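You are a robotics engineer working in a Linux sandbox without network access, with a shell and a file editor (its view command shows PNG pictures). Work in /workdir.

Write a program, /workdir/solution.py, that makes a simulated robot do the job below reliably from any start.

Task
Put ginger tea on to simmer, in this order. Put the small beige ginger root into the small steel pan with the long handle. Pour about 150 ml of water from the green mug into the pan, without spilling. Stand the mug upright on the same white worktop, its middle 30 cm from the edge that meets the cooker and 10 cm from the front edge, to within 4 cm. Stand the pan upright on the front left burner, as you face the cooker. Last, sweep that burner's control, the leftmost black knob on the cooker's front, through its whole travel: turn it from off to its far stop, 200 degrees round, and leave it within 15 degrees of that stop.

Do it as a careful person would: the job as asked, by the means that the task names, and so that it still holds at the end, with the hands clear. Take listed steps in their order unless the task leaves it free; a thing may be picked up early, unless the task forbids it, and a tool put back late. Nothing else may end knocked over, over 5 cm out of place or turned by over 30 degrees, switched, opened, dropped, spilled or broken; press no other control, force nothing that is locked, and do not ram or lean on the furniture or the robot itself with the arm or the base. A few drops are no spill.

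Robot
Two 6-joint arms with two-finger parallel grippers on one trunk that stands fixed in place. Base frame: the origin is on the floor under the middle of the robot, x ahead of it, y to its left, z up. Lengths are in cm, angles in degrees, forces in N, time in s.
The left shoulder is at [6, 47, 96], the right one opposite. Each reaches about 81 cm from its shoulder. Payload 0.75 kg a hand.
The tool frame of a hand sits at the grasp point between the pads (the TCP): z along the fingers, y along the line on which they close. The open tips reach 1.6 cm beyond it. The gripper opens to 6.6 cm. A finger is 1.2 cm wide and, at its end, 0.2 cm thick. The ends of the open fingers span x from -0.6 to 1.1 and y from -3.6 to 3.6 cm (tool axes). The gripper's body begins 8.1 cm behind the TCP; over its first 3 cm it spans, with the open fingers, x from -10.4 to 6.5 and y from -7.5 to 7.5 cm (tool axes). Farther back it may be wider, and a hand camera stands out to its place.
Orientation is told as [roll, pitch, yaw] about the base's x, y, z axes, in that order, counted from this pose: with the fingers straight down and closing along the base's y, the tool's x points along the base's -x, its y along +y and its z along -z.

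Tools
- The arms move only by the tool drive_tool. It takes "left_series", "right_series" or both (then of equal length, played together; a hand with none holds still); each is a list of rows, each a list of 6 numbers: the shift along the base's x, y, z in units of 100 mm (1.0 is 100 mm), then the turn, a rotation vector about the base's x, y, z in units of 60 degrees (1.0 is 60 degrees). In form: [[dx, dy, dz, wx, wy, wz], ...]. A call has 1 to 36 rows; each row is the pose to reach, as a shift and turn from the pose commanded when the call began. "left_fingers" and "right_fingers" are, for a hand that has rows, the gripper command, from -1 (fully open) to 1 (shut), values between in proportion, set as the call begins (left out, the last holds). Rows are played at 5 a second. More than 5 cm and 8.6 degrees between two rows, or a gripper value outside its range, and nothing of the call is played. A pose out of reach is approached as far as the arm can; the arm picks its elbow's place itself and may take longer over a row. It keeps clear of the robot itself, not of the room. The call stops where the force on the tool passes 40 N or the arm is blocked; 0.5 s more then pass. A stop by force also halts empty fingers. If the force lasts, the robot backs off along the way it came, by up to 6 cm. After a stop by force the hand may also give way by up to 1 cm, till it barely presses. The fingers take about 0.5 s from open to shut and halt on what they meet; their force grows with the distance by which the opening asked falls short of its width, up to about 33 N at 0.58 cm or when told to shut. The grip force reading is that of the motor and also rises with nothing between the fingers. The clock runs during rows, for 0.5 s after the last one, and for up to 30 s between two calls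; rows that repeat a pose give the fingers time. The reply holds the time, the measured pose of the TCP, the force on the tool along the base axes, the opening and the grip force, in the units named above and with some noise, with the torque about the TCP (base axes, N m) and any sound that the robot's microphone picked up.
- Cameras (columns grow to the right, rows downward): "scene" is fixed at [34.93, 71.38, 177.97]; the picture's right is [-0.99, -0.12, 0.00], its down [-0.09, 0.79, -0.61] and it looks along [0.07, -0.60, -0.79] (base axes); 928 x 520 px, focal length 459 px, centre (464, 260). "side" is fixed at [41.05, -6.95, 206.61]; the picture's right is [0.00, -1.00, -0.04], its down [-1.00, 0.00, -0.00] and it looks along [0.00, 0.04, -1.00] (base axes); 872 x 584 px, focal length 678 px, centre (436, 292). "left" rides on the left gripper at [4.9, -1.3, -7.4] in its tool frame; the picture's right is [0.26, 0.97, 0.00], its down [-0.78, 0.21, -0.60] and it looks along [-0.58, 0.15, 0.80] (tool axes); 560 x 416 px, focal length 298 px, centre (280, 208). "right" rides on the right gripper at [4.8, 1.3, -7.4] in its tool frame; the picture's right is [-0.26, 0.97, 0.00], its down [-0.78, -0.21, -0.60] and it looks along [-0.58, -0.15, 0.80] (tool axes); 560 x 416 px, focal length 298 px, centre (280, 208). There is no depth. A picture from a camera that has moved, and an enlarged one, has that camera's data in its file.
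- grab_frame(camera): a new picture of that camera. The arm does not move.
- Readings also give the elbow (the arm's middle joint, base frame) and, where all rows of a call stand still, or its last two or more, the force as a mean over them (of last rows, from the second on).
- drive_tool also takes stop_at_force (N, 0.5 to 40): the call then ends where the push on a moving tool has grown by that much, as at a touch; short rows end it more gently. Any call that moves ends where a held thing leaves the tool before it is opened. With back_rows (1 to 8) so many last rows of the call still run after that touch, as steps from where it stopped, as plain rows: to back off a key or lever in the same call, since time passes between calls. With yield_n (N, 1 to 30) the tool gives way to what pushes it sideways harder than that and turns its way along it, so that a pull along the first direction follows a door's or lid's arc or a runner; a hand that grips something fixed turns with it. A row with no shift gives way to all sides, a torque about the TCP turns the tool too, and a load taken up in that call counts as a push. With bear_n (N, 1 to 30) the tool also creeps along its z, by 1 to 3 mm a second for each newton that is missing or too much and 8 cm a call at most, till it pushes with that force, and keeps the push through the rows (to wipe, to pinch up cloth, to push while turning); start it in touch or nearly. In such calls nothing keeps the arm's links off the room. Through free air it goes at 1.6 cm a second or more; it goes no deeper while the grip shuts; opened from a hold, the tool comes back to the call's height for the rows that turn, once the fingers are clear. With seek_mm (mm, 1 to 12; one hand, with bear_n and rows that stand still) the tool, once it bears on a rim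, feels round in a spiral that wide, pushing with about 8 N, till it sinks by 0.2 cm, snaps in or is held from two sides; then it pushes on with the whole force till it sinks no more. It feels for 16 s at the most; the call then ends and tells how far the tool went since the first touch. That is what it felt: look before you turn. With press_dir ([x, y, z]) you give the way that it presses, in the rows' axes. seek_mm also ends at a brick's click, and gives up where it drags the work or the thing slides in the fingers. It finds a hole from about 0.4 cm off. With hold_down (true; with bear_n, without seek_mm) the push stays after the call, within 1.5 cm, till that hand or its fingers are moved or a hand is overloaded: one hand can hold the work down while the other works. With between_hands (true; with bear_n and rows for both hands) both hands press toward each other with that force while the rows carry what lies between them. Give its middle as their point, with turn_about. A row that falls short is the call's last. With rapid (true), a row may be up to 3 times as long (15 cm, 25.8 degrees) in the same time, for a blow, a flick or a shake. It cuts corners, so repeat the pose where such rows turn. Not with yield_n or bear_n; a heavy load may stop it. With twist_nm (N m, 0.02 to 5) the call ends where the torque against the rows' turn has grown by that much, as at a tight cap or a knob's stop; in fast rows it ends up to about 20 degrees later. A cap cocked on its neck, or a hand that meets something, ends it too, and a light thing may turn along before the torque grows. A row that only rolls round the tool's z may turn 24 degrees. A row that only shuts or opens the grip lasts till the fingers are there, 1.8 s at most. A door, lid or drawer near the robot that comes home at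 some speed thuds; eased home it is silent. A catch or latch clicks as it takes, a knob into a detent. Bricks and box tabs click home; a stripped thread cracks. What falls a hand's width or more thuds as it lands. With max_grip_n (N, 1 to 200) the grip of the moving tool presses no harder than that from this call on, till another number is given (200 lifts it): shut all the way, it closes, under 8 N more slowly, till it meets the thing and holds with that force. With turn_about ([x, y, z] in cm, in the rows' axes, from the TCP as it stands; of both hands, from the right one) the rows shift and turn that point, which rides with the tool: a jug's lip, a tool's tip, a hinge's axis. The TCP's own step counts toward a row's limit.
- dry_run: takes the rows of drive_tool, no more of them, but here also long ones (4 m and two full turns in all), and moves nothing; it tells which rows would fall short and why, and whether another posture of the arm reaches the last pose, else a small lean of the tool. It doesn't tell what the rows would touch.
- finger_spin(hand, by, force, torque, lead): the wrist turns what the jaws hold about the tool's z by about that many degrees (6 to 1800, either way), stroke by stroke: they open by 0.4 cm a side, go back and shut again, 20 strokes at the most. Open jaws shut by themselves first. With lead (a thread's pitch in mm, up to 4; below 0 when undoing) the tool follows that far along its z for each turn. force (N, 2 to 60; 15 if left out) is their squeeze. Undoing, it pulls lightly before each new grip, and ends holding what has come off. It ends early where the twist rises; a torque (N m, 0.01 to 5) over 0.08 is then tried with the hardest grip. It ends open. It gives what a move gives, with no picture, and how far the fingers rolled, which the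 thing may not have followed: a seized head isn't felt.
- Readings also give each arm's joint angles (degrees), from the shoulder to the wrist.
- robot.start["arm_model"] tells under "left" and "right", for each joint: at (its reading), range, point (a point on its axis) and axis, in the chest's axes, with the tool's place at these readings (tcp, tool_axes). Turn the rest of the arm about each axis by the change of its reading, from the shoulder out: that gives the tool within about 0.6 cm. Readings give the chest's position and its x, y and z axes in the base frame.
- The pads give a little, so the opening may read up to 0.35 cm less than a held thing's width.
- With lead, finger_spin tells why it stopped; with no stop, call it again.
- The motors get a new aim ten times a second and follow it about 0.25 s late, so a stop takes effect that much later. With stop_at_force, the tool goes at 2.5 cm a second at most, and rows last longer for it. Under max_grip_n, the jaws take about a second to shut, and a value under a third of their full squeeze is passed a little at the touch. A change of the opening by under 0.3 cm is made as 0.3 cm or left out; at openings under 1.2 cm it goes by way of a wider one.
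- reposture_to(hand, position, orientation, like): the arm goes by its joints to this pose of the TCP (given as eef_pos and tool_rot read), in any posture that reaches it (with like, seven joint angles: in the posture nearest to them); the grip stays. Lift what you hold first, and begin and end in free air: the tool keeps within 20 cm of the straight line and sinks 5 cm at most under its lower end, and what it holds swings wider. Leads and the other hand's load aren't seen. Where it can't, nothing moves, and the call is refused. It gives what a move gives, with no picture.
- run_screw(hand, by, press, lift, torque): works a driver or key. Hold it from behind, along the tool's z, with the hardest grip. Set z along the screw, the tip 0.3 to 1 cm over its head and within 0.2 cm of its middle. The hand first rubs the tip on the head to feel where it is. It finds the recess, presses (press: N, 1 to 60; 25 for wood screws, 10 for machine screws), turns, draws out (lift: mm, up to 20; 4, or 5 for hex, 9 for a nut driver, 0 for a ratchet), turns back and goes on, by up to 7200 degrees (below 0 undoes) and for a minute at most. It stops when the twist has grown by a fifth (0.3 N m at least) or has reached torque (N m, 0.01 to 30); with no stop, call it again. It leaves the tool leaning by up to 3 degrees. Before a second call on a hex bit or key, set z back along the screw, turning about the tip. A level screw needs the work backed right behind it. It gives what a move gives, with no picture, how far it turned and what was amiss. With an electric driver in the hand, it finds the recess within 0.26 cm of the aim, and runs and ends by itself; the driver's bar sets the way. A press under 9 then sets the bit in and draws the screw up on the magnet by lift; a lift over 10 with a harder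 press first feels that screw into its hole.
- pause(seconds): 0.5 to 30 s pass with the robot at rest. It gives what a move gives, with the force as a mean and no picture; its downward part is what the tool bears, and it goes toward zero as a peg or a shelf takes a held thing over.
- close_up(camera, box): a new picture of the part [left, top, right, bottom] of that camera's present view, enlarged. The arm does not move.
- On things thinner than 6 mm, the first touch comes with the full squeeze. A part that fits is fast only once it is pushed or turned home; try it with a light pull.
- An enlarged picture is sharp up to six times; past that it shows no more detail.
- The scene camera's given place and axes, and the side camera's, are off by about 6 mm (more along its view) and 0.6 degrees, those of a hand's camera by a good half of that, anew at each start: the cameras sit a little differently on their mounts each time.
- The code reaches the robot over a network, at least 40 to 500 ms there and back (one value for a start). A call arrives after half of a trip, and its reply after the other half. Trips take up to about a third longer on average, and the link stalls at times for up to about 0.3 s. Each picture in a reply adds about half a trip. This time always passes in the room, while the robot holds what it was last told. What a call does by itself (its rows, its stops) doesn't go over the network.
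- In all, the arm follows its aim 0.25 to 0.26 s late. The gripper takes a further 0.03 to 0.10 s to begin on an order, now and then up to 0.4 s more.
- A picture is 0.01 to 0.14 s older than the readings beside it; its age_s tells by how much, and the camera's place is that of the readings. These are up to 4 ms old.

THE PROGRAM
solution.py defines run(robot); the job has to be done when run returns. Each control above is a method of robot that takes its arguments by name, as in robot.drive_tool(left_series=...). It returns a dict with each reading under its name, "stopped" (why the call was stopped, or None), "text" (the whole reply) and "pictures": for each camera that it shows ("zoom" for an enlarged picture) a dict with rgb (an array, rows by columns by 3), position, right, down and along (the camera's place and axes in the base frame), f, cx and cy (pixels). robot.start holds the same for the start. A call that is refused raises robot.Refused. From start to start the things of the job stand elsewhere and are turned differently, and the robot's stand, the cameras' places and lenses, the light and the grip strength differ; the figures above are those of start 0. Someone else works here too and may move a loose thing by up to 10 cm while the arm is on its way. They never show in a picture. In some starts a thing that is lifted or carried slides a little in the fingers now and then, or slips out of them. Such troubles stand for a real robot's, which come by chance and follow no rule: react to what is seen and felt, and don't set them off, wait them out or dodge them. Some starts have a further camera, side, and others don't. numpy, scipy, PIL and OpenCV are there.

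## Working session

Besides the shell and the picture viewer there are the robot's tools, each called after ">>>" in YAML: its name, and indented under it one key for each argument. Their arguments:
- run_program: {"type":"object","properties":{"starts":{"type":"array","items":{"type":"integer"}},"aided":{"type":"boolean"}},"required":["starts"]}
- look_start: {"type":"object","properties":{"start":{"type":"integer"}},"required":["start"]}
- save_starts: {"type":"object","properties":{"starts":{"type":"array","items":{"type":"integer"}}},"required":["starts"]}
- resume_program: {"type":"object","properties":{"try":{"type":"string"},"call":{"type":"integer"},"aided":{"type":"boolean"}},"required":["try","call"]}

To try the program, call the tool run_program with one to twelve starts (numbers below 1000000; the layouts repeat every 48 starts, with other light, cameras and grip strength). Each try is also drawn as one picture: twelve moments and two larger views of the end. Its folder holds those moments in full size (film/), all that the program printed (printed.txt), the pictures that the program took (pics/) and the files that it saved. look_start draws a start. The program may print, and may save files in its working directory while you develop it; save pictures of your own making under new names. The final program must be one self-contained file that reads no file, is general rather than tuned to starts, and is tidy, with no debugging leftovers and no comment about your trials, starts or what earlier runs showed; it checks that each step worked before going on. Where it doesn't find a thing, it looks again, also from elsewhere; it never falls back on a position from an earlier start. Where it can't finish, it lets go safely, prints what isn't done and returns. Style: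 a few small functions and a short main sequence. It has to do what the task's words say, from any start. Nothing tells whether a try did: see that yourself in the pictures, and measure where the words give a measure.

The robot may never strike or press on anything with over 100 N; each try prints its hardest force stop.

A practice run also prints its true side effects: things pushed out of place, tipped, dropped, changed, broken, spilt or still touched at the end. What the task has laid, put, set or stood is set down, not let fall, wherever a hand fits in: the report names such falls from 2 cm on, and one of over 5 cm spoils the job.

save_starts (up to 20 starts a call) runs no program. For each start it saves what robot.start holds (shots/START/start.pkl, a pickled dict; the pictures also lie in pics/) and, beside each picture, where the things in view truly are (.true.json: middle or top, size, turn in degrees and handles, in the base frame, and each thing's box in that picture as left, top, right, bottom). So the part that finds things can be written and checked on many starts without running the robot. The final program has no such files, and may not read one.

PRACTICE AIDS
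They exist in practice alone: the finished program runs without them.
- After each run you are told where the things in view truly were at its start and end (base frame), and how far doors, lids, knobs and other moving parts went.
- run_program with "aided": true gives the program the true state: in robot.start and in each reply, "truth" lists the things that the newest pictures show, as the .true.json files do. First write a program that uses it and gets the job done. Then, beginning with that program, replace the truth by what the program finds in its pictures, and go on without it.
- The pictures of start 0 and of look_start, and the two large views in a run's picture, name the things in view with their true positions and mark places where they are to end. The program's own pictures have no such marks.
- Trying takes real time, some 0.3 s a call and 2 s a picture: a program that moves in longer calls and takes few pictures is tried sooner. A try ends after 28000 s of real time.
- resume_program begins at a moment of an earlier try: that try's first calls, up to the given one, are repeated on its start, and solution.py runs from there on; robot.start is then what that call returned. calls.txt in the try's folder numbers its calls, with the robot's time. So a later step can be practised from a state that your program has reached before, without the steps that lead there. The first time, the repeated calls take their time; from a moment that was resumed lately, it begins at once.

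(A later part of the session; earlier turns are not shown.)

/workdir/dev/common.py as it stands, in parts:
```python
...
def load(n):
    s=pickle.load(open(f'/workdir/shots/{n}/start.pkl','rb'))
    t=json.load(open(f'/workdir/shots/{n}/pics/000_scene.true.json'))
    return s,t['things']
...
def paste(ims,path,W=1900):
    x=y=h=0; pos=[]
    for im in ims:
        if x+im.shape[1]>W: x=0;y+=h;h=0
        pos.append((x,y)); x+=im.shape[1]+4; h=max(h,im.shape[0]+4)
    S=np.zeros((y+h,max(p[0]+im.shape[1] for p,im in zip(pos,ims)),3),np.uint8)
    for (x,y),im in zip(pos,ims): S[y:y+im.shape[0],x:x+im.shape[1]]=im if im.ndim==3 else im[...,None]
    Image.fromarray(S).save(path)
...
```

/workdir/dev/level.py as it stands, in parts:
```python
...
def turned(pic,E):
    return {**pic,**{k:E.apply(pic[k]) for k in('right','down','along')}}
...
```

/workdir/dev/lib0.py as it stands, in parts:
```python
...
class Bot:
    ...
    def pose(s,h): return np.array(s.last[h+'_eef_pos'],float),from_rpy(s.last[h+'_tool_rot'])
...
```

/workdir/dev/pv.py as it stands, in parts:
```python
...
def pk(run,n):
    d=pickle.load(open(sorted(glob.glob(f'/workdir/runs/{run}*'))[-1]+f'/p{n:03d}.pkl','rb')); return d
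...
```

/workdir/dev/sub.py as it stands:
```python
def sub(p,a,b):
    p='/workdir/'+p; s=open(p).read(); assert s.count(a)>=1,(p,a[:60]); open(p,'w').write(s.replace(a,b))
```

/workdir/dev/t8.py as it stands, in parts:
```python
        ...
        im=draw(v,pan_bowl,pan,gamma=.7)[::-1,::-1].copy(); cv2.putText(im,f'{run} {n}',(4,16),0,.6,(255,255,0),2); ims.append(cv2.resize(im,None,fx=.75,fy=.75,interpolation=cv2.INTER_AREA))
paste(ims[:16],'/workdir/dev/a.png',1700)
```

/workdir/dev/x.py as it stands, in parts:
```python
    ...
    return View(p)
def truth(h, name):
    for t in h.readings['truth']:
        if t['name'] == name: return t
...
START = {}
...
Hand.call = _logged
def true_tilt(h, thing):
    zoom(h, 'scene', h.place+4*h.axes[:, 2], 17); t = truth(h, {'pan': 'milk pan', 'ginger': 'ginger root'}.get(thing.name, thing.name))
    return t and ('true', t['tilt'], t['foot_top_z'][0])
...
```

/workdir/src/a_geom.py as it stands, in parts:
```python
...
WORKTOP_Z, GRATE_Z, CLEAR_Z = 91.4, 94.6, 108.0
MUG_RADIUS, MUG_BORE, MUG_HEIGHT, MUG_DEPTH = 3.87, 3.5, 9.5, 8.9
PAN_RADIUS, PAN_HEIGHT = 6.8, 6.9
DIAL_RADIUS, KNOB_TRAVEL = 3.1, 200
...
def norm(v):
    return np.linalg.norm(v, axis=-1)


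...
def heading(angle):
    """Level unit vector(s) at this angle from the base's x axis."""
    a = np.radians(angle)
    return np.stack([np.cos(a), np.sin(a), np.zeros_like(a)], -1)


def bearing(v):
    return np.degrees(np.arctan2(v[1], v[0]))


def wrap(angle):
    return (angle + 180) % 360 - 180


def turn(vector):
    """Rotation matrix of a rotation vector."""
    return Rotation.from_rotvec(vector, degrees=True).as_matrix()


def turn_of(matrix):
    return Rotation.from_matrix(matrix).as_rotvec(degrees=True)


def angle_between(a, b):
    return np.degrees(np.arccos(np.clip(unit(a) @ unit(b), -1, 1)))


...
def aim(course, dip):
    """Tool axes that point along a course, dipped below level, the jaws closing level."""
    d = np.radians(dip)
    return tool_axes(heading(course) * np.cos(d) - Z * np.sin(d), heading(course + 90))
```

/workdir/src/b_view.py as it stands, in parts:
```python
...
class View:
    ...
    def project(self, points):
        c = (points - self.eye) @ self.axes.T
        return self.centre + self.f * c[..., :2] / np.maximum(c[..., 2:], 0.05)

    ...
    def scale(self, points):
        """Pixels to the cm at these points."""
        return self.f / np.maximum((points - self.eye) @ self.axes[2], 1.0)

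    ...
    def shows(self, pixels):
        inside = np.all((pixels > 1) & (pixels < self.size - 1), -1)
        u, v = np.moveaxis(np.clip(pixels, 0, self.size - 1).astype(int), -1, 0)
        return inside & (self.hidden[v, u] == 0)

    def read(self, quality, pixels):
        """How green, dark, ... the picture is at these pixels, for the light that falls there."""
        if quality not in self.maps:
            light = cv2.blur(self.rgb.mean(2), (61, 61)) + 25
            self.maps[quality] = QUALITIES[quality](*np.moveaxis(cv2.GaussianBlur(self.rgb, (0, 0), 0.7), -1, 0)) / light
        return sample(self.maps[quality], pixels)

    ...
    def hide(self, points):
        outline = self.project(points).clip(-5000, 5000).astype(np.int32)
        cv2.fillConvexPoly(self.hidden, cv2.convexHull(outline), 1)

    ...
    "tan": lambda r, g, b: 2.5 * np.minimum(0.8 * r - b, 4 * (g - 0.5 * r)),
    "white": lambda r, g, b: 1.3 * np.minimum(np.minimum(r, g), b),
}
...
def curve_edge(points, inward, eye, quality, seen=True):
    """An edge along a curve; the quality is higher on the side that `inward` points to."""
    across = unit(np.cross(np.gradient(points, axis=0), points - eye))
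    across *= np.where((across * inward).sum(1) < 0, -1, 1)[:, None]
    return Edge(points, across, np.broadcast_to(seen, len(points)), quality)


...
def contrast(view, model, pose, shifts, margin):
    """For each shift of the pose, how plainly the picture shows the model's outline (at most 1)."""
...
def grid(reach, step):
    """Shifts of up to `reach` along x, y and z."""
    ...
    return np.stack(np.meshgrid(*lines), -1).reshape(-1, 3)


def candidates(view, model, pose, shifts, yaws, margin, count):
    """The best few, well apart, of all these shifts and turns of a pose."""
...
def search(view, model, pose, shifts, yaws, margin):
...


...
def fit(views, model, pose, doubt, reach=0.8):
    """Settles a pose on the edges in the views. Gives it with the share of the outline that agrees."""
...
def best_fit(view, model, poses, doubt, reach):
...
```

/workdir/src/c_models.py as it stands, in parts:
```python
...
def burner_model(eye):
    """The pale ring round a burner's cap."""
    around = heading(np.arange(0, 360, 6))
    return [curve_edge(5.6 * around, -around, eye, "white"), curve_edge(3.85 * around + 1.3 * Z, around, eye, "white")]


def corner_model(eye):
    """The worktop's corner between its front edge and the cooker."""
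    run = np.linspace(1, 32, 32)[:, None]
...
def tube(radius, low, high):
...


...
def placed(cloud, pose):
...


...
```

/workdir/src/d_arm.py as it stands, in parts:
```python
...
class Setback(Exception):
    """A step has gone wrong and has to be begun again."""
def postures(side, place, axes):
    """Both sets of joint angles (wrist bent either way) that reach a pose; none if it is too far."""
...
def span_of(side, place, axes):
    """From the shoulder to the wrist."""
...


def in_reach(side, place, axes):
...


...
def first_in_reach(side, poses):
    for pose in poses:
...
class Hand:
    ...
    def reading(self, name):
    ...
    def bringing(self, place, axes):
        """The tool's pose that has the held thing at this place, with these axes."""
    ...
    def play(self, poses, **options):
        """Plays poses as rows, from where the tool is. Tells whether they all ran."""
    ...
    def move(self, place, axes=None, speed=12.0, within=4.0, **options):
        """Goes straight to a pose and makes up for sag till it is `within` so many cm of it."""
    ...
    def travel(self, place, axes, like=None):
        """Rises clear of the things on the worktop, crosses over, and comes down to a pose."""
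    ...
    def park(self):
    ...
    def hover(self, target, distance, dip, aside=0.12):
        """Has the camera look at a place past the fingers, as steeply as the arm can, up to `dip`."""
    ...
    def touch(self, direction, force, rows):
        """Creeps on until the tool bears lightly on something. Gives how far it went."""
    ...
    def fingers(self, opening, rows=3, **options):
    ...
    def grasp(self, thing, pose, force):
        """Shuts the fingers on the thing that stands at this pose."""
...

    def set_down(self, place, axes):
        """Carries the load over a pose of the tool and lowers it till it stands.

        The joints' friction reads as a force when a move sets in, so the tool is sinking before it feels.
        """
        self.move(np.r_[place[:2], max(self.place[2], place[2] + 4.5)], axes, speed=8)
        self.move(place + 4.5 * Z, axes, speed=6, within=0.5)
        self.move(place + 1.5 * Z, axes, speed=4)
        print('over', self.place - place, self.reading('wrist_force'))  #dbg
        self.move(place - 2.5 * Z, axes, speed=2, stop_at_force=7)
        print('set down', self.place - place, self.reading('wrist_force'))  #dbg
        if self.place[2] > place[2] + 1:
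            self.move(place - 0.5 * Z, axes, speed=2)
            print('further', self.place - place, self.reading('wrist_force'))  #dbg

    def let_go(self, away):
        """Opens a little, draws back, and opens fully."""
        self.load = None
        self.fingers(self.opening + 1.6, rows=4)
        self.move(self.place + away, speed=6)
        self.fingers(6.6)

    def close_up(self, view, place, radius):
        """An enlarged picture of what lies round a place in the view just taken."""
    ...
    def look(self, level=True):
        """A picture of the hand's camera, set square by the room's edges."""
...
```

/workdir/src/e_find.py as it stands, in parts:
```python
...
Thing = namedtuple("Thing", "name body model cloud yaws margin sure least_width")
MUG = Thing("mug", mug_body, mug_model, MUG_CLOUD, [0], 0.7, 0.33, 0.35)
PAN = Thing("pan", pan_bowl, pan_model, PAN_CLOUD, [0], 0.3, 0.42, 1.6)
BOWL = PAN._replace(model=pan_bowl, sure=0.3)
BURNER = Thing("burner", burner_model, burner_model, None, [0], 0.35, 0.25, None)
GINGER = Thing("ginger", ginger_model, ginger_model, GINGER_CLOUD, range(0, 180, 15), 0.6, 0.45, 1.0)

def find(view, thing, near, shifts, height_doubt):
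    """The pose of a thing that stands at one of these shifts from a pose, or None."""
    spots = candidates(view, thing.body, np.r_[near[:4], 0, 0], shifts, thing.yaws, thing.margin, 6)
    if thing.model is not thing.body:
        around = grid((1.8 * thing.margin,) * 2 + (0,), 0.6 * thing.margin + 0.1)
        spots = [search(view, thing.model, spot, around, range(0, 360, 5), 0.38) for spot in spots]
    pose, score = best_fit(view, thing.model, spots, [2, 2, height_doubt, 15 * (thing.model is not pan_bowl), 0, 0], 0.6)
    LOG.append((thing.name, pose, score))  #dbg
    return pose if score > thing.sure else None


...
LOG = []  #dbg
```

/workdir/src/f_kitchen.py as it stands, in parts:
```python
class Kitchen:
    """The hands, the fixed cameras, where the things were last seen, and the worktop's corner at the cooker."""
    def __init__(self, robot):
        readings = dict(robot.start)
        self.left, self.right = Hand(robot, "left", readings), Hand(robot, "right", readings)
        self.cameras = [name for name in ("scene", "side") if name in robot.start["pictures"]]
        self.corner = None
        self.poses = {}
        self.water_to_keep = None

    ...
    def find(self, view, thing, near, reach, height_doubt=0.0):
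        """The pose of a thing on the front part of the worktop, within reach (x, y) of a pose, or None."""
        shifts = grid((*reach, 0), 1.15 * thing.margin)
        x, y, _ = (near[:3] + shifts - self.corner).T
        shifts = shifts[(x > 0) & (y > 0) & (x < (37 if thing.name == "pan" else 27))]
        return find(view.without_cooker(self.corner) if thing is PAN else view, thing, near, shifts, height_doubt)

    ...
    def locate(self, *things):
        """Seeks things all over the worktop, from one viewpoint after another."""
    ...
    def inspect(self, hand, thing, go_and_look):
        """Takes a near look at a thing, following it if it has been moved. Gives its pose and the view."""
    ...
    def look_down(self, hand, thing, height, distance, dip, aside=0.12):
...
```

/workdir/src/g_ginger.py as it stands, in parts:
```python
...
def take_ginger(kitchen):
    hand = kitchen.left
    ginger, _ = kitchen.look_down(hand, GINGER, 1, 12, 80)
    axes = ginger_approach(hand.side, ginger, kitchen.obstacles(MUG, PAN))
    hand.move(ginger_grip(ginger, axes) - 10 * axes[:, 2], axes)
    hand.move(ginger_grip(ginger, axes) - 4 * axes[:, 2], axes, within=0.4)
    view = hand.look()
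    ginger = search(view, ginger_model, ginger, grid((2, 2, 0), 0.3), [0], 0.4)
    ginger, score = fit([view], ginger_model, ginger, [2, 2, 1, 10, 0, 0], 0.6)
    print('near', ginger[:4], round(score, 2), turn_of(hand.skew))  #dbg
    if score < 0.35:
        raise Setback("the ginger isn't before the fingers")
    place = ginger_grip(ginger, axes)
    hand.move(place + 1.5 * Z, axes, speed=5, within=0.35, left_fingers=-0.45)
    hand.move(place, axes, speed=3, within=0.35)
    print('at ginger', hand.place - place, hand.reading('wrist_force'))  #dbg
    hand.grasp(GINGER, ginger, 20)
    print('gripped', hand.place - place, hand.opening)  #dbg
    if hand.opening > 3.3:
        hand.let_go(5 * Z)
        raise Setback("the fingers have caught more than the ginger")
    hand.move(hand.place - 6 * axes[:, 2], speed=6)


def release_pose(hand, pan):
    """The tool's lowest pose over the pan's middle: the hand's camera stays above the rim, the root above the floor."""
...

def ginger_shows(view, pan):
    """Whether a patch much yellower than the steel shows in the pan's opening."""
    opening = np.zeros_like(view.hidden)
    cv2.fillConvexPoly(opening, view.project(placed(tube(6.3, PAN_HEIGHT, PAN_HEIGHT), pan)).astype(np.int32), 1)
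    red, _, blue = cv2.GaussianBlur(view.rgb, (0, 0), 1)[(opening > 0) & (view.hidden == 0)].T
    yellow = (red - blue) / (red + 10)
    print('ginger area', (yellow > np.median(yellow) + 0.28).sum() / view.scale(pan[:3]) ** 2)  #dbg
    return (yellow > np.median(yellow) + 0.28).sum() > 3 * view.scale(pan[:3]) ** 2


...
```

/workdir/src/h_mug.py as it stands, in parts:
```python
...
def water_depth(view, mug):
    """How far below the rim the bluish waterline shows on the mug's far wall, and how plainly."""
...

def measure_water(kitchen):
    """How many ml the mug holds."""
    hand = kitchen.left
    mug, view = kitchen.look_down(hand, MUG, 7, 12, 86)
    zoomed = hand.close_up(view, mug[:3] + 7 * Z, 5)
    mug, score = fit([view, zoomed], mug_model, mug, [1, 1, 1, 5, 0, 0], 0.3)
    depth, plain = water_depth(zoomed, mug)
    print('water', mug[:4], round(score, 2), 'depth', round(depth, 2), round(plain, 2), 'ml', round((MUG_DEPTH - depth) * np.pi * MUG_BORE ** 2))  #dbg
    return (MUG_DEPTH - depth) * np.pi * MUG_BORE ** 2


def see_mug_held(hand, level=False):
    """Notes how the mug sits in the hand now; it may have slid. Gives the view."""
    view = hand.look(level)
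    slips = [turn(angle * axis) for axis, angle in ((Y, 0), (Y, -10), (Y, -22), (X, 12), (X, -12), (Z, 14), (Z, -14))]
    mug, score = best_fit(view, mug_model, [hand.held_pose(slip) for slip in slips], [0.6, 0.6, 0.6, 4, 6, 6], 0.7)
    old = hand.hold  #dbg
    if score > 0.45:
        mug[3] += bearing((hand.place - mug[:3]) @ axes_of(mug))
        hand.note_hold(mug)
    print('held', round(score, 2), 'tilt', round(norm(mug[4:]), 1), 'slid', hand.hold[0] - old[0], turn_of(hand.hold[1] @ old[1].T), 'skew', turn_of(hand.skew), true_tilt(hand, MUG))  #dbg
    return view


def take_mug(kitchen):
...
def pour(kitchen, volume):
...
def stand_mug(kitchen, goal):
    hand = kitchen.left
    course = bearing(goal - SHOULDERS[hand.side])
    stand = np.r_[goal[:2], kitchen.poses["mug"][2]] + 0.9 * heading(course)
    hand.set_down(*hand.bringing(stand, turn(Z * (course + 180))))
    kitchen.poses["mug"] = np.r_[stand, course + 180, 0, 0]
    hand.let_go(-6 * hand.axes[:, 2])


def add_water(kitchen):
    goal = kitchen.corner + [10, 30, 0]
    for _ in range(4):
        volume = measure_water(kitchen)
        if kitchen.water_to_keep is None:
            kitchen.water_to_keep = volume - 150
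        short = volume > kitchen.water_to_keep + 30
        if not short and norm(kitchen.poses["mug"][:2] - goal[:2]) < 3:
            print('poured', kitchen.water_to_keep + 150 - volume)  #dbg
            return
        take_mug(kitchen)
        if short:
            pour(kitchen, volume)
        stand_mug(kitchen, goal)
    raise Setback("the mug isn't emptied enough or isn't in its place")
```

```bash
cd /workdir; python3 - <<'E'
import sys; sys.path.insert(0,'dev')
from sub import sub
sub('src/c_models.py','''    """The pale ring round a burner's cap."""
    around = heading(np.arange(0, 360, 6))
    return [curve_edge(5.6 * around, -around, eye, "white"), curve_edge(3.85 * around + 1.3 * Z, around, eye, "white")]
''','''    """The part of a burner's pale ring that its cap doesn't hide."""
    around = heading(bearing(eye) + np.linspace(-120, 120, 42))
    return [curve_edge(5.6 * around, -around, eye, "pale")]
''')
sub('src/c_models.py','''"white")]



def dial''','''"white")]


def dial''')
sub('src/b_view.py','''    "white":''','''    "pale": lambda r, g, b: 3 * r,
    "white":''')
sub('src/e_find.py','''BURNER = Thing("burner", burner_model, burner_model, None, [0], 0.35, 0.25, None)
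''','')
sub('src/e_find.py','15 * (thing.model is not pan_bowl)','15 * (thing is not BOWL)')
sub('src/e_find.py','''    LOG.append((thing.name, pose, score))  #dbg
''','''    pose[3] = wrap(pose[3])
    LOG.append((thing.name, pose, score))  #dbg
''')
s=open('src/d_arm.py').read()
a=s.index('    def set_down'); b=s.index('    def let_go')
s=s[:a]+'''    def set_down(self, place, axes, by_feel=False):
        """Carries the load over a pose of the tool and lowers it till it stands.

        The joints' friction reads as a force when a move sets in, so the tool is sinking before it feels.
        """
        self.move(np.r_[place[:2], max(self.place[2], place[2] + 6)], axes, speed=8, within=1.5)
        self.move(place + 6 * Z, axes, speed=6, within=0.5)
        self.move(place + 1.5 * Z, axes, speed=4, within=4 if by_feel else 0.6)
        print('over', self.place - place, self.reading('wrist_force'))  #dbg
        if by_feel:
            self.move(place - 2.5 * Z, axes, speed=2, stop_at_force=7)
            print('set down', self.place - place, self.reading('wrist_force'))  #dbg
        if self.place[2] > place[2] + 1 or not by_feel:
            self.move(place - 0.3 * Z, axes, speed=2)
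            print('further', self.place - place, self.reading('wrist_force'))  #dbg

    def withdraw(self):
        """Puts a load back where it was taken, draws the open fingers back, and parks."""
        if self.load:
            place, axes = self.taken_at
            self.move(np.r_[self.place[:2], max(self.place[2] + 3, place[2] + 7)], axes, speed=6)
            self.set_down(place, axes)
        if self.place[2] < CLEAR_Z:
            self.let_go(-8 * self.axes[:, 2])
        elif self.opening < 6:
            self.fingers(6.6)
        self.park()

'''+s[b:]
open('src/d_arm.py','w').write(s)
sub('src/h_mug.py','hand.set_down(*hand.bringing(stand, turn(Z * (course + 180))))','hand.set_down(*hand.bringing(stand, turn(Z * (course + 180))), by_feel=True)')
s=open('src/h_mug.py').read()
a=s.index('def measure_water'); b=s.index('def see_mug_held')
s=s[:a]+'''def measure_water(kitchen):
    """How many ml the mug holds; None if no waterline shows."""
    hand = kitchen.left
    for distance, dip in ((12, 86), (16, 78), (9, 86)):
        mug, view = kitchen.look_down(hand, MUG, 7, distance, dip)
        zoomed = hand.close_up(view, mug[:3] + 7 * Z, 5)
        mug, score = fit([view, zoomed], mug_model, mug, [1, 1, 1, 5, 0, 0], 0.3)
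        depth, plain = water_depth(zoomed, mug)
        print('water', mug[:4], round(score, 2), 'depth', round(depth, 2), round(plain, 2), 'ml', round((MUG_DEPTH - depth) * np.pi * MUG_BORE ** 2))  #dbg
        if plain > 0.2:
            return (MUG_DEPTH - depth) * np.pi * MUG_BORE ** 2
    return None


'''+s[b:]
a=s.index('def add_water')
s=s[:a]+'''def add_water(kitchen):
    goal = kitchen.corner + [10, 30, 0]
    for _ in range(4):
        volume = measure_water(kitchen)
        if kitchen.water_to_keep is None:
            if volume is None:
                raise Setback("no water shows in the mug")
            kitchen.water_to_keep = volume - 150
        short = volume is not None and volume > kitchen.water_to_keep + 30
        if not short and norm(kitchen.poses["mug"][:2] - goal[:2]) < 2.8:
            print('poured', kitchen.water_to_keep + 150 - (volume or 0))  #dbg
            return kitchen.left.park()
        take_mug(kitchen)
        if short:
            pour(kitchen, volume)
        stand_mug(kitchen, goal)
    raise Setback("the mug isn't emptied enough or isn't in its place")
'''
open('src/h_mug.py','w').write(s)
s=open('src/g_ginger.py').read()
a=s.index('def ginger_shows')
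s=s[:a]+'''def ginger_in_pan(kitchen):
    """Whether a patch much yellower than the steel shows in the pan's opening."""
    pan, view = kitchen.look_down(kitchen.left, BOWL, 3, 21, 70)
    opening = np.zeros_like(view.hidden)
    cv2.fillConvexPoly(opening, view.project(placed(tube(6.3, PAN_HEIGHT, PAN_HEIGHT), pan)).astype(np.int32), 1)
    red, _, blue = cv2.GaussianBlur(view.rgb, (0, 0), 1)[(opening > 0) & (view.hidden == 0)].T
    yellow = (red - blue) / (red + 10)
    print('ginger area', (yellow > np.median(yellow) + 0.28).sum() / view.scale(pan[:3]) ** 2)  #dbg
    return (yellow > np.median(yellow) + 0.28).sum() > 3 * view.scale(pan[:3]) ** 2


def put_ginger(kitchen):
    hand = kitchen.left
    if "ginger" not in kitchen.poses:
        if ginger_in_pan(kitchen):
            return
        kitchen.locate(GINGER)
    take_ginger(kitchen)
    pan, _ = kitchen.look_down(hand, BOWL, 4, 19, 70, aside=0.75)
    place, axes = release_pose(hand, pan)
    hand.move(np.r_[place[:2], pan[2] + 14], axes, within=0.6)
    hand.move(place + 2.5 * Z, axes, speed=6, within=0.4)
    hand.move(place, axes, speed=3)
    print('release', place - pan[:3], hand.place - place, 'dip', round(angle_between(Z, axes[:, 2]) - 90))  #dbg
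    hand.let_go(12 * Z)
    if not ginger_in_pan(kitchen):
        raise Setback("the ginger doesn't show in the pan")
'''
open('src/g_ginger.py','w').write(s)
sub('src/g_ginger.py','''    hand.move(hand.place - 6 * axes[:, 2], speed=6)
''','''    del kitchen.poses["ginger"]
    hand.move(hand.place - 6 * axes[:, 2], speed=6)
''')
sub('src/f_kitchen.py','''        shifts = grid((*reach, 0), 1.15 * thing.margin)
        x, y, _''','''        shifts = grid((*reach, 0), 1.15 * thing.margin)
        if near[1] < self.corner[1] - 5:
            return find(view, BOWL, near, shifts, height_doubt)
        x, y, _''')
sub('src/f_kitchen.py','''        """The pose of a thing on the front part of the worktop, within reach (x, y) of a pose, or None."""''','''        """The pose of a thing within reach (x, y) of a pose, or None. On the dark cooker, the pan's handle is lost."""''')
sub('src/f_kitchen.py','''        self.corner = None
''','''        self.corner = self.burner = None
''')
E
cat > src/i_pan.py <<'E'


# ---------------------------------------------------------------- the pan

def find_burner(kitchen):
    """The middle of the burner nearest to the worktop's corner, level with its grate."""
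    hand, near = kitchen.right, np.r_[kitchen.corner + [15, -17, 0.2], 0, 0, 0]
    for distance, dip in ((24, 85), (17, 70), (30, 75)):
        hand.hover(near[:3] - 2 * X, distance, dip)
        view = hand.look()
        ring = search(view, burner_model, near, grid((8, 8, 0), 0.25), [0], 0.35)
        print('burner', ring[:3] - kitchen.corner, contrast(view, burner_model, ring, np.zeros((1, 3)), 0.35), turn_of(hand.skew))  #dbg
        if contrast(view, burner_model, ring, np.zeros((1, 3)), 0.35)[0] > 0.55:
            return np.r_[ring[:2], GRATE_Z]
    raise Setback("the burner wasn't found")


def pan_grip(pan, dip, back=0.0):
    """The fingers lie along the handle, whose end passes between the gripper's body and its camera."""
    axes = aim(pan[3] + 180, dip)
    return pan[:3] + 14.3 * heading(pan[3]) + 7.0 * Z - back * axes[:, 2], axes


def take_pan(kitchen):
    hand = kitchen.right

    def go_and_look(pan):
        hand.travel(*first_in_reach(hand.side, (pan_grip(pan, dip, 12) for dip in (50, 45, 40, 35))))
        return hand.look()

    pan, _ = kitchen.inspect(hand, PAN, go_and_look)
    dip = next((dip for dip in (30, 27, 24) if in_reach(hand.side, *pan_grip(pan, dip, 0.5))), 22)
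    hand.move(*pan_grip(pan, dip, 12), speed=8)
    hand.move(*pan_grip(pan, dip, 7), speed=6, within=0.4)
    view = hand.look()
    seen = search(view, pan_handle_end_on, pan, grid((1.5, 1.5, 1.5), 0.3), [0], 0.2)
    seen, score = fit([view], pan_handle_end_on, seen, [0.5, 0.5, 0.5, 0, 0, 0], 0.4)
    print('handle', seen[:3] - pan[:3], round(score, 2), 'dip', dip, turn_of(hand.skew))  #dbg
    if score < 0.25:
        raise Setback("the pan's handle isn't before the fingers")
    hand.move(*pan_grip(seen, dip, 2), speed=5, within=0.4)
    hand.move(*pan_grip(seen, dip), speed=3, within=0.4)
    print('at handle', hand.place - pan_grip(seen, dip)[0])  #dbg
    hand.grasp(PAN, seen, 200)


def stand_pan(kitchen):
    """The pan may hang a little nose down from the fingers; it comes level again as it is lowered."""
    hand = kitchen.right
    hand.move(np.r_[hand.place[:2], WORKTOP_Z + 21], speed=5, within=1.5)
    print('lifted', true_tilt(hand, PAN)); hand.look(False)  #dbg
    hand.set_down(*hand.bringing(kitchen.burner, turn(Z * HANDLE_COURSE)))
    print('down', true_tilt(hand, PAN))  #dbg
    kitchen.poses["pan"] = np.r_[kitchen.burner, HANDLE_COURSE, 0, 0]
    hand.let_go(-10 * hand.axes[:, 2])


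def put_pan(kitchen):
    if kitchen.burner is None:
        kitchen.burner = find_burner(kitchen)
    for _ in range(3):
        take_pan(kitchen)
        stand_pan(kitchen)
        pan, _ = kitchen.look_down(kitchen.right, BOWL, 0, 24, 85)
        print('off burner', pan[:3] - kitchen.burner)  #dbg
        if norm(pan[:2] - kitchen.burner[:2]) < 2.5:
            return
    raise Setback("the pan doesn't stand on the burner's middle")
E
cat > src/k_knob.py <<'E'


# ---------------------------------------------------------------- the knob

def knob_grip(pivot, swing, back=0.0):
    """The tool's pose on the knob's base, swung about the knob's axis. It dips, to clear the robot's stand."""
    around = turn(-X * swing)
    return pivot + around @ [-2.35 - back, 0, 0.3], around @ aim(0, 47)


def read_knob(hand, pivot, swing, reach):
    """Where the knob near this place stands and how far it is turned."""
    for back, look_swing in ((2.4, swing), (3.6, swing + 12), (5, 10)):
        hand.move(*knob_grip(pivot, look_swing, back), within=0.5, **{f"{hand.side}_fingers": -0.8})
        view = hand.look()
        spots = candidates(view, dial_model, np.r_[pivot, 0, 0, -90], grid([reach] * 3, (0.7, 0.3, 0.3)), [0], 0.3, 3)
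        dial, score = best_fit(view, dial_model, spots, [2, 2, 2, 0, 0, 0], 0.5)
        mark = search(view, mark_model, dial, grid((0, 0.16, 0.16), 0.05), range(-60, 300, 4), 0.08)
        mark, plain = fit([view], mark_model, mark, [0, 0.5, 0.5, 15, 0, 0], 0.12)
        print('knob', dial[:3] - pivot, round(score, 2), 'angle', round(mark[3], 1), round(plain, 2), true_knob(hand))  #dbg
        if min(score, plain) > 0.4:
            return dial[:3], mark[3]
    raise Setback("the knob doesn't show")


def stroke_range(side, pivot):
    """The swings about the knob's axis in which the wrist stays well away from the shoulder."""
    first = next((swing for swing in range(-25, 10, 5) if norm(span_of(side, *knob_grip(pivot, swing, 3.4))) > 15), 10)
    return first, max(35, first + 40)


def stroke_knob(hand, pivot, start, swing):
    """Turns the knob by its round base, with a grip so light that it slips at the stop."""
    hand.move(*knob_grip(pivot, start, 1.3), speed=4, within=0.3)
    hand.move(*knob_grip(pivot, start), speed=3)
    hand.touch(X, 3, 5)
    print('at', turn(X * start) @ (hand.place - pivot), hand.reading('wrist_force'))  #dbg
    hand.fingers(0, rows=8, max_grip_n=14)
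    place, axes = hand.place, hand.axes
    swings = [*np.linspace(0, swing, int(swing / 4) + 2)[1:], swing]
    hand.play([(pivot + turn(-X * a) @ (place - pivot), turn(-X * a) @ axes) for a in swings])
    print('turned', round(swing), hand.opening, turn(X * (start + swing)) @ (hand.place - pivot), hand.reading('wrist_force'))  #dbg
    hand.fingers(6.0, rows=4)
    hand.move(hand.place - 3 * X, speed=8)


def turn_knob(kitchen):
    hand = kitchen.right
    pivot = kitchen.corner + [-2.8, -14, -6]
    first, last = stroke_range(hand.side, pivot)
    hand.travel(*knob_grip(pivot, max(first, 0), 4.5), max(postures(hand.side, *knob_grip(pivot, first)), key=wrist_ease))
    pivot, _ = read_knob(hand, pivot - 1.5 * X, max(first, 0), 3.5)
    aimed_at = 0
    for _ in range(9):
        pivot, angle = read_knob(hand, pivot, first, 1.5)
        if aimed_at > KNOB_TRAVEL + 8 and angle > KNOB_TRAVEL - 6:
            return hand.move(hand.place + 15 * Z)
        swing = np.clip(KNOB_TRAVEL + 12 - angle, 10, last - first)
        stroke_knob(hand, pivot, first, swing)
        aimed_at = angle + swing
    raise Setback("the knob hasn't come to its far stop")
E
cat > src/z_main.py <<'E'


# ---------------------------------------------------------------- the job

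def attempt(robot, kitchen, step, things):
    """Tries a step a few times. After a setback the hands withdraw and these things are sought anew."""
    for number in range(4):
        try:
            if number and things:
                kitchen.locate(*things)
            step(kitchen)
            return True
        except (Setback, robot.Refused) as trouble:
            print(f"Setback: {trouble}")
            clear_hands(robot, kitchen)
    return False


def clear_hands(robot, kitchen):
    for hand in (kitchen.left, kitchen.right):
        for _ in range(3):
            try:
                hand.withdraw()
                break
            except (Setback, robot.Refused) as trouble:
                print(f"Setback: {trouble}")


def run(robot):
    START.update(robot.start)  #dbg
    kitchen = Kitchen(robot)
    steps = [("finding the things", Kitchen.survey, ()),
             ("the ginger into the pan", put_ginger, (MUG, PAN)),
             ("the water into the pan and the mug to its place", add_water, (MUG, PAN)),
             ("the pan onto the burner", put_pan, ()),
             ("the knob to its far stop", turn_knob, ())]
    while steps and attempt(robot, kitchen, *steps[0][1:]):
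        steps.pop(0)
    clear_hands(robot, kitchen)
    print("Not done: " + "; ".join(step[0] for step in steps) if steps else "Done.")
E
sed -i 's/^PAN_RADIUS, PAN_HEIGHT = 6.8, 6.9/PAN_RADIUS, PAN_HEIGHT, HANDLE_COURSE = 6.8, 6.9, -125/' src/a_geom.py
python3 - <<'E'
s=open('/workdir/dev/x.py').read()
s=s.replace('''def truth(h, name):
    for t in h.readings['truth']:''','''def truth(h, name):
    for t in h.readings.get('truth') or []:''')
s=s.replace('''def true_tilt(h, thing):
''','''def true_knob(h):
    t = truth(h, 'front left knob'); return t and ('true', t['now'])
def true_tilt(h, thing):
    if 'truth' not in h.readings: return ''
''')
open('/workdir/dev/x.py','w').write(s)
E
cat > dev/mk.sh <<'E'
#!/bin/bash
# mk.sh exp.py : src/[a-y]_*.py + dev/x.py + exp ; mk.sh dev : all + aids ; no argument: the final program
cd /workdir
if [ $# -eq 0 ]; then cat src/[a-z]_*.py | grep -v '#dbg$' > solution.py
elif [ "$1" = dev ]; then cat src/[a-z]_*.py dev/x.py > solution.py
else cat src/[a-y]_*.py dev/x.py "$@" > solution.py; fi
python3 -m py_compile solution.py && echo built
E
dev/mk.sh dev; grep -n "dbg" src/*.py | grep -v "#dbg$"; python3 -m pyflakes solution.py 2>&1 | head
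```

```text
built
python3.13: No module named pyflakes
```

```bash
cd /workdir; python3 - <<'E'
s=open('src/i_pan.py').read()
a=s.index('def put_pan')
s=s[:a]+'''def pan_on_burner(kitchen):
    if kitchen.poses["pan"][1] > kitchen.corner[1]:
        return False
    pan, _ = kitchen.look_down(kitchen.right, BOWL, 0, 24, 85)
    print('off burner', pan[:3] - kitchen.burner)  #dbg
    return norm(pan[:2] - kitchen.burner[:2]) < 2.5


def put_pan(kitchen):
    if kitchen.burner is None:
        kitchen.burner = find_burner(kitchen)
    for _ in range(3):
        if pan_on_burner(kitchen):
            return
        take_pan(kitchen)
        stand_pan(kitchen)
    raise Setback("the pan doesn't stand on the burner's middle")
'''
open('src/i_pan.py','w').write(s)
E
dev/mk.sh dev
```

```text
built
```

>>> run_program:
  starts: [21,1]
  aided: true

```text
start 21: the program ran to its end; ended at 367 s after 203 calls; force stops 17, the hardest at 55 N; side effects: milk pan tipped; spilled 134 ml or g; something was spilt; picture: runs/027_start21/film.png
truly, at the start (base frame, cm): ginger root middle [38.3, 11.3, 92.4], turned -90.0 degrees; milk pan middle [56.9, 16.9, 96.3], turned -125.0 degrees; mug middle [43.4, 27.9, 96.1], turned 150.0 degrees; left worktop top [49.0, 38.0, 91.4], turned -90.0 degrees; front left ring top [51.5, -11.5, 94.6], turned -90.0 degrees; front left knob middle [31.8, -7.9, 85.3], turned to 0.0 degrees (shut 0.0, open 200.0); back right knob middle [31.8, -45.0, 85.3], turned to 0.0 degrees (shut 0.0, open 200.0); front right knob middle [31.8, -56.1, 85.3], turned to 0.0 degrees (shut 0.0, open 200.0); burner cap middle [51.5, -52.5, 92.7], turned -90.0 degrees; right hob grate middle [63.2, -49.6, 92.7], turned -90.0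 degrees; back left knob middle [31.8, -19.0, 85.3], turned to 0.0 degrees (shut 0.0, open 200.0)
truly, at the end (base frame, cm): milk pan middle [48.3, 2.3, 97.4], turned 62.0 degrees; mug middle [46.5, 36.7, 96.1], turned 167.0 degrees; left worktop top [49.0, 38.0, 91.4], turned -90.0 degrees; front left ring top [51.8, -11.1, 94.6], turned -90.0 degrees; front left knob middle [31.8, -7.9, 85.3], turned to 0.0 degrees (shut 0.0, open 200.0); back right knob middle [31.8, -45.0, 85.3], turned to 0.0 degrees (shut 0.0, open 200.0); front right knob middle [31.8, -56.1, 85.3], turned to 0.0 degrees (shut 0.0, open 200.0); burner cap middle [51.5, -52.5, 92.7], turned -90.0 degrees; back left knob middle [31.8, -19.0, 85.3], turned to 0.0 degrees (shut 0.0, open 200.0); right hob grate middle [63.2, -49.6, 92.7], turned -90.0 degrees
truly, parts that move: front left knob turns from 0 (shut) to 200 (open) degrees: 0 at the start, 0 to 0 on the way, 0 at the end; back right knob turns from 0 (shut) to 200 (open) degrees: 0 at the start, 0 to 0 on the way, 0 at the end; front right knob turns from 0 (shut) to 200 (open) degrees: 0 at the start, 0 to 0 on the way, 0 at the end; back left knob turns from 0 (shut) to 200 (open) degrees: 0 at the start, 0 to 0 on the way, 0 at the end; utensil drawer slides from 0 (shut) to 400 (open) mm: 0 at the start, 0 to 0 on the way, 0 at the end
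4 , 168.63]), 0.45)]
inspect mug [ 48.01  36.34  91.8  168.67] 0.43 [ 2.53  1.06 -1.31]
water [ 47.98  36.31  92.05 168.91] 0.38 depth 7.8 0.26 ml 42
poured 152.97592727573812
burner [ 14.25 -17.5    0.2 ] [0.82] [-0.64 -0.34  1.23]
inspect pan [  61.39   22.39   91.58 -124.75] 0.48 [-0.37 -0.24  1.72]
handle [0.06 0.13 0.06] 0.4 dip 30 [ 0.25 -0.53  1.84]
at handle [-0.1  -0.24 -0.06]
lifted ('true', 55, 90.6)
STOP stopped in row 2 (right hand): the force on the tool passed its limit at 40
STOP stopped in row 5 (right hand): the force on the tool passed its limit at 55
STOP stopped in row 7 (right hand): the force on the tool passed its limit at 51
Setback: the right arm is blocked
STOP stopped in row 3 (right hand): the force on the tool passed its limit at 40
STOP stopped in row 5 (right hand): the force on the tool passed its limit at 40
Setback: the right arm is blocked
STOP stopped in row 4 (right hand): the force on the tool passed its limit at 40
STOP stopped in row 4 (right hand): the force on the tool passed its limit at 40
Setback: the right arm is blocked
STOP stopped in row 4 (right hand): the force on the tool passed its limit at 40
STOP stopped in row 4 (right hand): the force on the tool passed its limit at 40
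Setback: the right arm is blocked
inspect pan [  56.73   25.52   91.4  -165.74] 0.18 [-0.34 -0.25  1.65]
Setback: the pan doesn't show from near by
STOP stopped in row 5 (right hand): the force on the tool passed its limit at 40
STOP stopped in row 4 (right hand): the force on the tool passed its limit at 40
Setback: the right arm is blocked
STOP stopped in row 5 (right hand): the force on the tool passed its limit at 40
STOP stopped in row 5 (right hand): the force on the tool passed its limit at 40
Setback: the right arm is blocked
STOP stopped in row 5 (right hand): the force on the tool passed its limit at 40
STOP stopped in row 4 (right hand): the force on the tool passed its limit at 40
Setback: the right arm is blocked
Setback: the pan isn't between the fingers
inspect pan [ 65.25  23.34  91.55 103.15] 0.3 [-0.4  -0.29  1.56]
locate [('pan', array([ 73.2 ,  27.82,  91.4 , -66.31]), 0.19)]
locate [('pan', array([ 71.36,  42.5 ,  91.4 , -85.11]), 0.1)]
locate [('pan', array([  71.7 ,   30.  ,   91.4 , -107.72]), 0.24)]
locate [('pan', array([ 63.79,  41.97,  91.4 , -64.07]), 0.24)]
locate [('pan', array([68.73, 33.45, 91.4 , -4.23]), 0.25)]
Setback: the pan wasn't found
Not done: the pan onto the burner; the knob to its far stop

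start 1: the program ran to its end; ended at 296 s after 168 calls; force stops 0; side effects: none; picture: runs/027_start1/film.png
truly, at the start (base frame, cm): ginger root middle [33.5, -2.9, 92.4], turned 70.0 degrees; milk pan middle [51.9, 1.9, 96.3], turned -125.0 degrees; mug middle [38.4, 12.9, 96.1], turned 150.0 degrees; left worktop top [44.0, 23.0, 91.4], turned -90.0 degrees; front left ring top [46.5, -26.5, 94.6], turned -90.0 degrees; front left knob middle [26.8, -22.9, 85.3], turned to 0.0 degrees (shut 0.0, open 200.0); back right knob middle [26.8, -60.0, 85.3], turned to 0.0 degrees (shut 0.0, open 200.0); back left knob middle [26.8, -34.0, 85.3], turned to 0.0 degrees (shut 0.0, open 200.0); burner cap middle [46.5, -67.5, 92.7], turned -90.0 degrees; burner cap middle [46.5, -26.5, 92.7], turned -90.0 degrees; right hob grate middle [58.2, -64.6, 92.7], turned -90.0 degrees; front right knob middle [26.8, -71.1, 85.3], turned to 0.0 degrees (shut 0.0, open 200.0); left hob grate middle [58.2, -29.4, 92.7], turned -90.0 degrees; orange middle [64.9, 29.8, 98.0], turned -54.0 degrees; orange middle [70.2, 35.9, 99.2], turned -110.0 degrees
truly, at the end (base frame, cm): ginger root middle [45.7, -26.4, 96.2], turned 142.0 degrees; milk pan middle [41.5, -32.6, 99.5], turned -126.0 degrees; mug middle [40.4, 21.3, 96.1], turned 148.0 degrees; left worktop top [44.0, 23.0, 91.4], turned -90.0 degrees; front left ring top [46.5, -26.5, 94.6], turned -90.0 degrees; front left knob middle [26.8, -22.9, 85.3], turned to 198.0 degrees (shut 0.0, open 200.0); back right knob middle [26.8, -60.0, 85.3], turned to 0.0 degrees (shut 0.0, open 200.0); back left knob middle [26.8, -34.0, 85.3], turned to 0.0 degrees (shut 0.0, open 200.0); burner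 cap middle [46.5, -67.5, 92.7], turned -90.0 degrees; burner cap middle [46.5, -26.5, 92.7], turned -90.0 degrees; front right knob middle [26.8, -71.1, 85.3], turned to 0.0 degrees (shut 0.0, open 200.0); right hob grate middle [58.2, -64.6, 92.7], turned -90.0 degrees; left hob grate middle [58.2, -29.3, 92.7], turned -90.0 degrees; orange middle [64.9, 29.8, 98.0], turned -54.0 degrees
truly, parts that move: front left knob turns from 0 (shut) to 200 (open) degrees: 0 at the start, 0 to 200 on the way, 198 at the end; back right knob turns from 0 (shut) to 200 (open) degrees: 0 at the start, 0 to 0 on the way, 0 at the end; back left knob turns from 0 (shut) to 200 (open) degrees: 0 at the start, 0 to 0 on the way, 0 at the end; front right knob turns from 0 (shut) to 200 (open) degrees: 0 at the start, 0 to 0 on the way, 0 at the end; utensil drawer slides from 0 (shut) to 400 (open) mm: 0 at the start, 0 to 0 on the way, 0 at the end; oven door turns from 0 (shut) to 88 (open) degrees: -0 at the start, -0 to -0 on the way, -0 at the end
.69
near [ 39.09  10.57  91.89 149.4 ] 0.58
held 0.85 tilt 2.2 slid [ 0.28 -0.13  0.17] [ 0.77 -2.01  2.19] skew [ 2.87  0.03 -1.46] ('true', 1, 94.0)
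held 0.84 tilt 30.4 slid [0.1  0.03 0.01] [-0.11  0.36  0.48] skew [ 2.01  0.09 -3.44] ('true', 31, 108.6)
inspect pan [  55.27    7.83   91.51 -125.02] 0.57 [ 2.01  0.09 -3.44]
held 0.83 tilt 37.2 slid [-0.04 -0.02 -0.01] [ 0.13 -0.28 -0.08] skew [ 1.61 -0.65 -4.  ] ('true', 38, 99.7)
edge [-0.95 -3.17  8.57] refit [-0.21 -0.19 -0.22] 0.51
held 0.86 tilt 53.6 slid [0.03 0.03 0.01] [-0.17 -0.57 -0.17] skew [ 1.72 -1.26 -3.65] ('true', 54, 100.5)
edge [-0.17 -4.39  9.18] refit [-0.18 -0.1  -0.17] 0.41
held 0.86 tilt 66.2 slid [-0.02  0.08  0.07] [-0.64 -0.33 -0.33] skew [ 2.07 -1.6  -3.49] ('true', 67, 99.3)
edge [-0.57 -4.86  8.28] refit [-0.2   0.05 -0.01] 0.29
aimed 71.2 ('true', 72, 99.4) edge [-0.72 -4.81  8.25]
held 0.75 tilt 5.6 slid [ 0.77 -0.08 -0.08] [ 0.67  2.77 -0.04] skew [ 2.07 -1.6  -3.49] ('true', 14, 99.4)
over [-0.04 -0.14  1.78] [0.5 0.  4.2]
STOP stopped in row 5 (left hand): the force on the tool changed by as much as w
set down [-0.02 -0.22  0.75] [-2.6  1.6 -4.4]
inspect mug [ 41.59  20.42  91.64 148.51] 0.39 [ 2.78  0.32 -1.66]
water [ 41.58  20.42  91.72 148.6 ] 0.34 depth 7.85 0.26 ml 40
poured 161.634942027195
burner [ 15.75 -17.75   0.2 ] [0.76] [ 3.07 -4.22 -1.03]
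inspect pan [  57.      6.99   90.9  -125.15] 0.53 [ 3.2  -2.89 -4.09]
handle [0.35 0.37 0.75] 0.35 dip 30 [ 2.7  -0.66 -5.1 ]
at handle [ 0.03  0.03 -0.18]
lifted ('true', 4, 103.9)
over [ 0.17 -0.08  1.43] [-1.7 -0.5  7.2]
further [-0.12 -0.05 -0.3 ] [-2.3 -4.3  8.4]
down ('true', 16, 89.4)
inspect pan [  46.23  -27.45   94.71 -125.  ] 0.59 [ 2.42 -4.49 -0.51]
off burner [-0.02 -0.1   0.11]
knob [ 3.11 -0.06 -1.66] 0.96 angle 0.0 0.46 ('true', 0.0)
knob [ 0.27 -0.76 -0.08] 0.96 angle -0.5 0.46 ('true', 0.0)
at [-2.19  0.19  0.27] [-7.  -5.8  5.1]
turned 60 5.12 [-2.47  0.56  0.  ] [-7.4 -7.9 -0.1]
knob [-0.28  0.1  -0.36] 0.87 angle 62.7 0.45 ('true', 69.4)
at [-2.08 -0.4   0.37] [-6.1 -6.4  5.5]
turned 60 3.7 [-2.42  0.02  0.13] [-6.4 -8.3  2.2]
knob [ 0.42 -0.29  0.12] 0.96 angle 127.9 0.48 ('true', 126.5)
at [-2.09  0.34  0.43] [-6.5 -5.  -3. ]
turned 60 5.66 [-2.32  0.47  0.59] [-7.7 -9.8  2.8]
knob [-0.23  0.13 -0.07] 0.94 angle 183.3 0.42 ('true', 186.6)
at [-2.24 -0.31  0.51] [-3.3 -8.8  4.6]
turned 29 3.42 [-2.69  0.6   0.41] [-9.6 -1.5  0. ]
knob [ 0.12 -0.07  0.05] 0.96 angle 200.1 0.46 ('true', 198.0)
Done.
```

```bash
cd /workdir; head -40 runs/027_start21/printed.txt | cut -c1-170; for r in 027_start21 027_start1; do python3 - <<E
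import glob,pickle
for f in sorted(glob.glob('/workdir/runs/$r/p[0-9]*.pkl')):
    d=pickle.load(open(f,'rb')); s=d['state']
    if d['cam']=='right' or s['right_grip_width']<4: print(f[-7:-4],d['cam'][0],s['right_grip_width'],s['right_gripper_force'],end=' | ')
E
echo; done
```

```text
locate [('ginger', array([38.51, 10.88, 91.4 , 91.6 ]), 0.53), ('mug', array([ 45.25,  26.49,  91.4 , 150.63]), 0.43), ('pan', array([  61.73,   22.41,   91.4 , -125.23])
inspect ginger [38.05 10.99 91.97 91.62] 0.63 [ 2.7   0.64 -1.52]
near [38.11 11.24 91.92 90.98] 0.61 [ 2.16 -2.05 -1.91]
at ginger [-0.08 -0.06 -0.16] [ 3.5 -5.   6. ]
gripped [-0.08  0.06 -0.37] 2.62
inspect pan [  60.98   22.34   92.61 -125.23] 0.5 [ 1.85  0.86 -0.91]
release [0.  0.  2.7] [-0.01  0.2   0.13] dip 68
inspect pan [  60.99   22.75   92.62 -125.23] 0.58 [ 2.22 -0.05 -1.13]
ginger area 12.319366503071375
inspect mug [ 45.36  27.15  91.44 153.05] 0.27 [ 1.29 -0.4  -2.18]
locate [('mug', array([ 45.29,  26.42,  91.4 , 150.75]), 0.43)]
inspect mug [ 44.84  26.74  91.94 150.75] 0.43 [ 3.31  0.37 -0.51]
water [ 44.81  26.74  92.08 150.92] 0.39 depth 3.83 0.39 ml 195
near [ 43.64  25.67  92.01 150.75] 0.68
near [ 43.99  25.68  92.03 150.76] 0.65
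held 0.83 tilt 1.2 slid [ 0.24 -0.05  0.07] [ 1.11 -1.62  1.29] skew [ 3.31  0.37 -0.51] ('true', 0, 94.4)
held 0.82 tilt 29.4 slid [ 0.08  0.02 -0.2 ] [0.07 0.18 1.2 ] skew [ 1.44 -0.41 -2.3 ] ('true', 31, 108.2)
inspect pan [  60.33   23.1    92.57 -125.23] 0.35 [ 1.44 -0.41 -2.3 ]
held 0.81 tilt 39.0 slid [-0.01  0.02 -0.01] [-0.23 -0.23 -0.53] skew [ 1.98  0.07 -2.81] ('true', 39, 100.5)
edge [-1.41 -3.08  9.47] refit [-0.36 -0.08 -0.25] 0.36
held 0.82 tilt 54.6 slid [ 0.03 -0.    0.01] [ 0.07 -0.32  0.3 ] skew [ 2.23 -1.21 -2.33] ('true', 55, 100.2)
edge [-0.97 -4.27  9.01] refit [-0.2   0.15 -0.13] 0.32
held 0.81 tilt 67.9 slid [-0.04 -0.03  0.07] [ 0.11 -0.1  -0.58] skew [ 2.43 -1.5  -2.42] ('true', 68, 100.2)
edge [-1.29 -4.59  9.23] refit [-0.13  0.16 -0.12] 0.25
aimed 72.4 ('true', 72, 100.0) edge [-1.44 -4.37  8.95]
held 0.79 tilt 2.5 slid [ 0.    0.09 -0.03] [-0.63  0.33  0.02] skew [ 2.43 -1.5  -2.42] ('true', 7, 101.2)
over [0.12 0.03 1.7 ] [2.6 0.4 5.3]
STOP stopped in row 7 (left hand): the force on the tool changed by as much as w
set down [ 0.15 -0.02  0.07] [-1.9  3.5 -7.4]
inspect mug [ 48.67  36.17  91.82 169.4 ] 0.29 [ 2.47 -3.45 -2.6 ]
locate [('mug', array([ 48.63,  35.71,  91.4 , 168.58]), 0.45)]
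inspect mug [ 48.36  36.4   91.45 168.99] 0.29 [ 2.24 -0.09 -0.51]
locate [('mug', array([ 48.62,  35.65,  91.4 , 168.63]), 0.45)]
inspect mug [ 48.01  36.34  91.8  168.67] 0.43 [ 2.53  1.06 -1.31]
water [ 47.98  36.31  92.05 168.91] 0.38 depth 7.8 0.26 ml 42
poured 152.97592727573812
burner [ 14.25 -17.5    0.2 ] [0.82] [-0.64 -0.34  1.23]
inspect pan [  61.39   22.39   91.58 -124.75] 0.48 [-0.37 -0.24  1.72]
handle [0.06 0.13 0.06] 0.4 dip 30 [ 0.25 -0.53  1.84]
at handle [-0.1  -0.24 -0.06]
112 r 6.59 0.1 | 115 r 6.59 0.1 | 119 r 6.59 0.0 | 125 z 2.78 32.8 | 126 r 2.78 32.8 | 155 r 2.65 33.0 | 185 r 6.59 0.1 | 
087 r 6.59 0.0 | 090 r 6.59 0.0 | 094 r 6.59 0.0 | 100 z 2.73 23.9 | 101 r 2.73 23.9 | 109 z 2.74 24.1 | 116 r 6.59 0.1 | 120 r 5.89 0.1 | 122 r 5.89 0.1 | 132 r 6.02 0.1 | 142 r 5.99 0.0 | 152 r 5.95 0.1 | 161 r 6.01 0.1 | 
```

```bash
cd /workdir; cat > dev/t6.py <<'E'
from pv import *
import sys
ims=[]; run=None
for a in sys.argv[1:]:
    if not a.isdigit(): run=a; continue
    d=pk(run,int(a)); im=(255*(np.asarray(d['pic']['rgb'])/255)**.7).astype(np.uint8)
    im=im[::-1,::-1].copy() if im.shape[:2]==(416,560) else cv2.resize(im,None,fx=416/im.shape[0],fy=416/im.shape[0],interpolation=cv2.INTER_AREA)
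    if im.shape[1]>560: k=(im.shape[1]-560)//2; im=im[:,k:k+560].copy()
    cv2.putText(im,run[4:]+' '+a,(4,16),0,.6,(255,255,0),2); ims.append(im)
paste(ims,'/workdir/dev/a.png',1700)
E
python3 dev/t6.py 027_start21 119 125 126 027_start1 100 101 109
```

```text
(no output)
```

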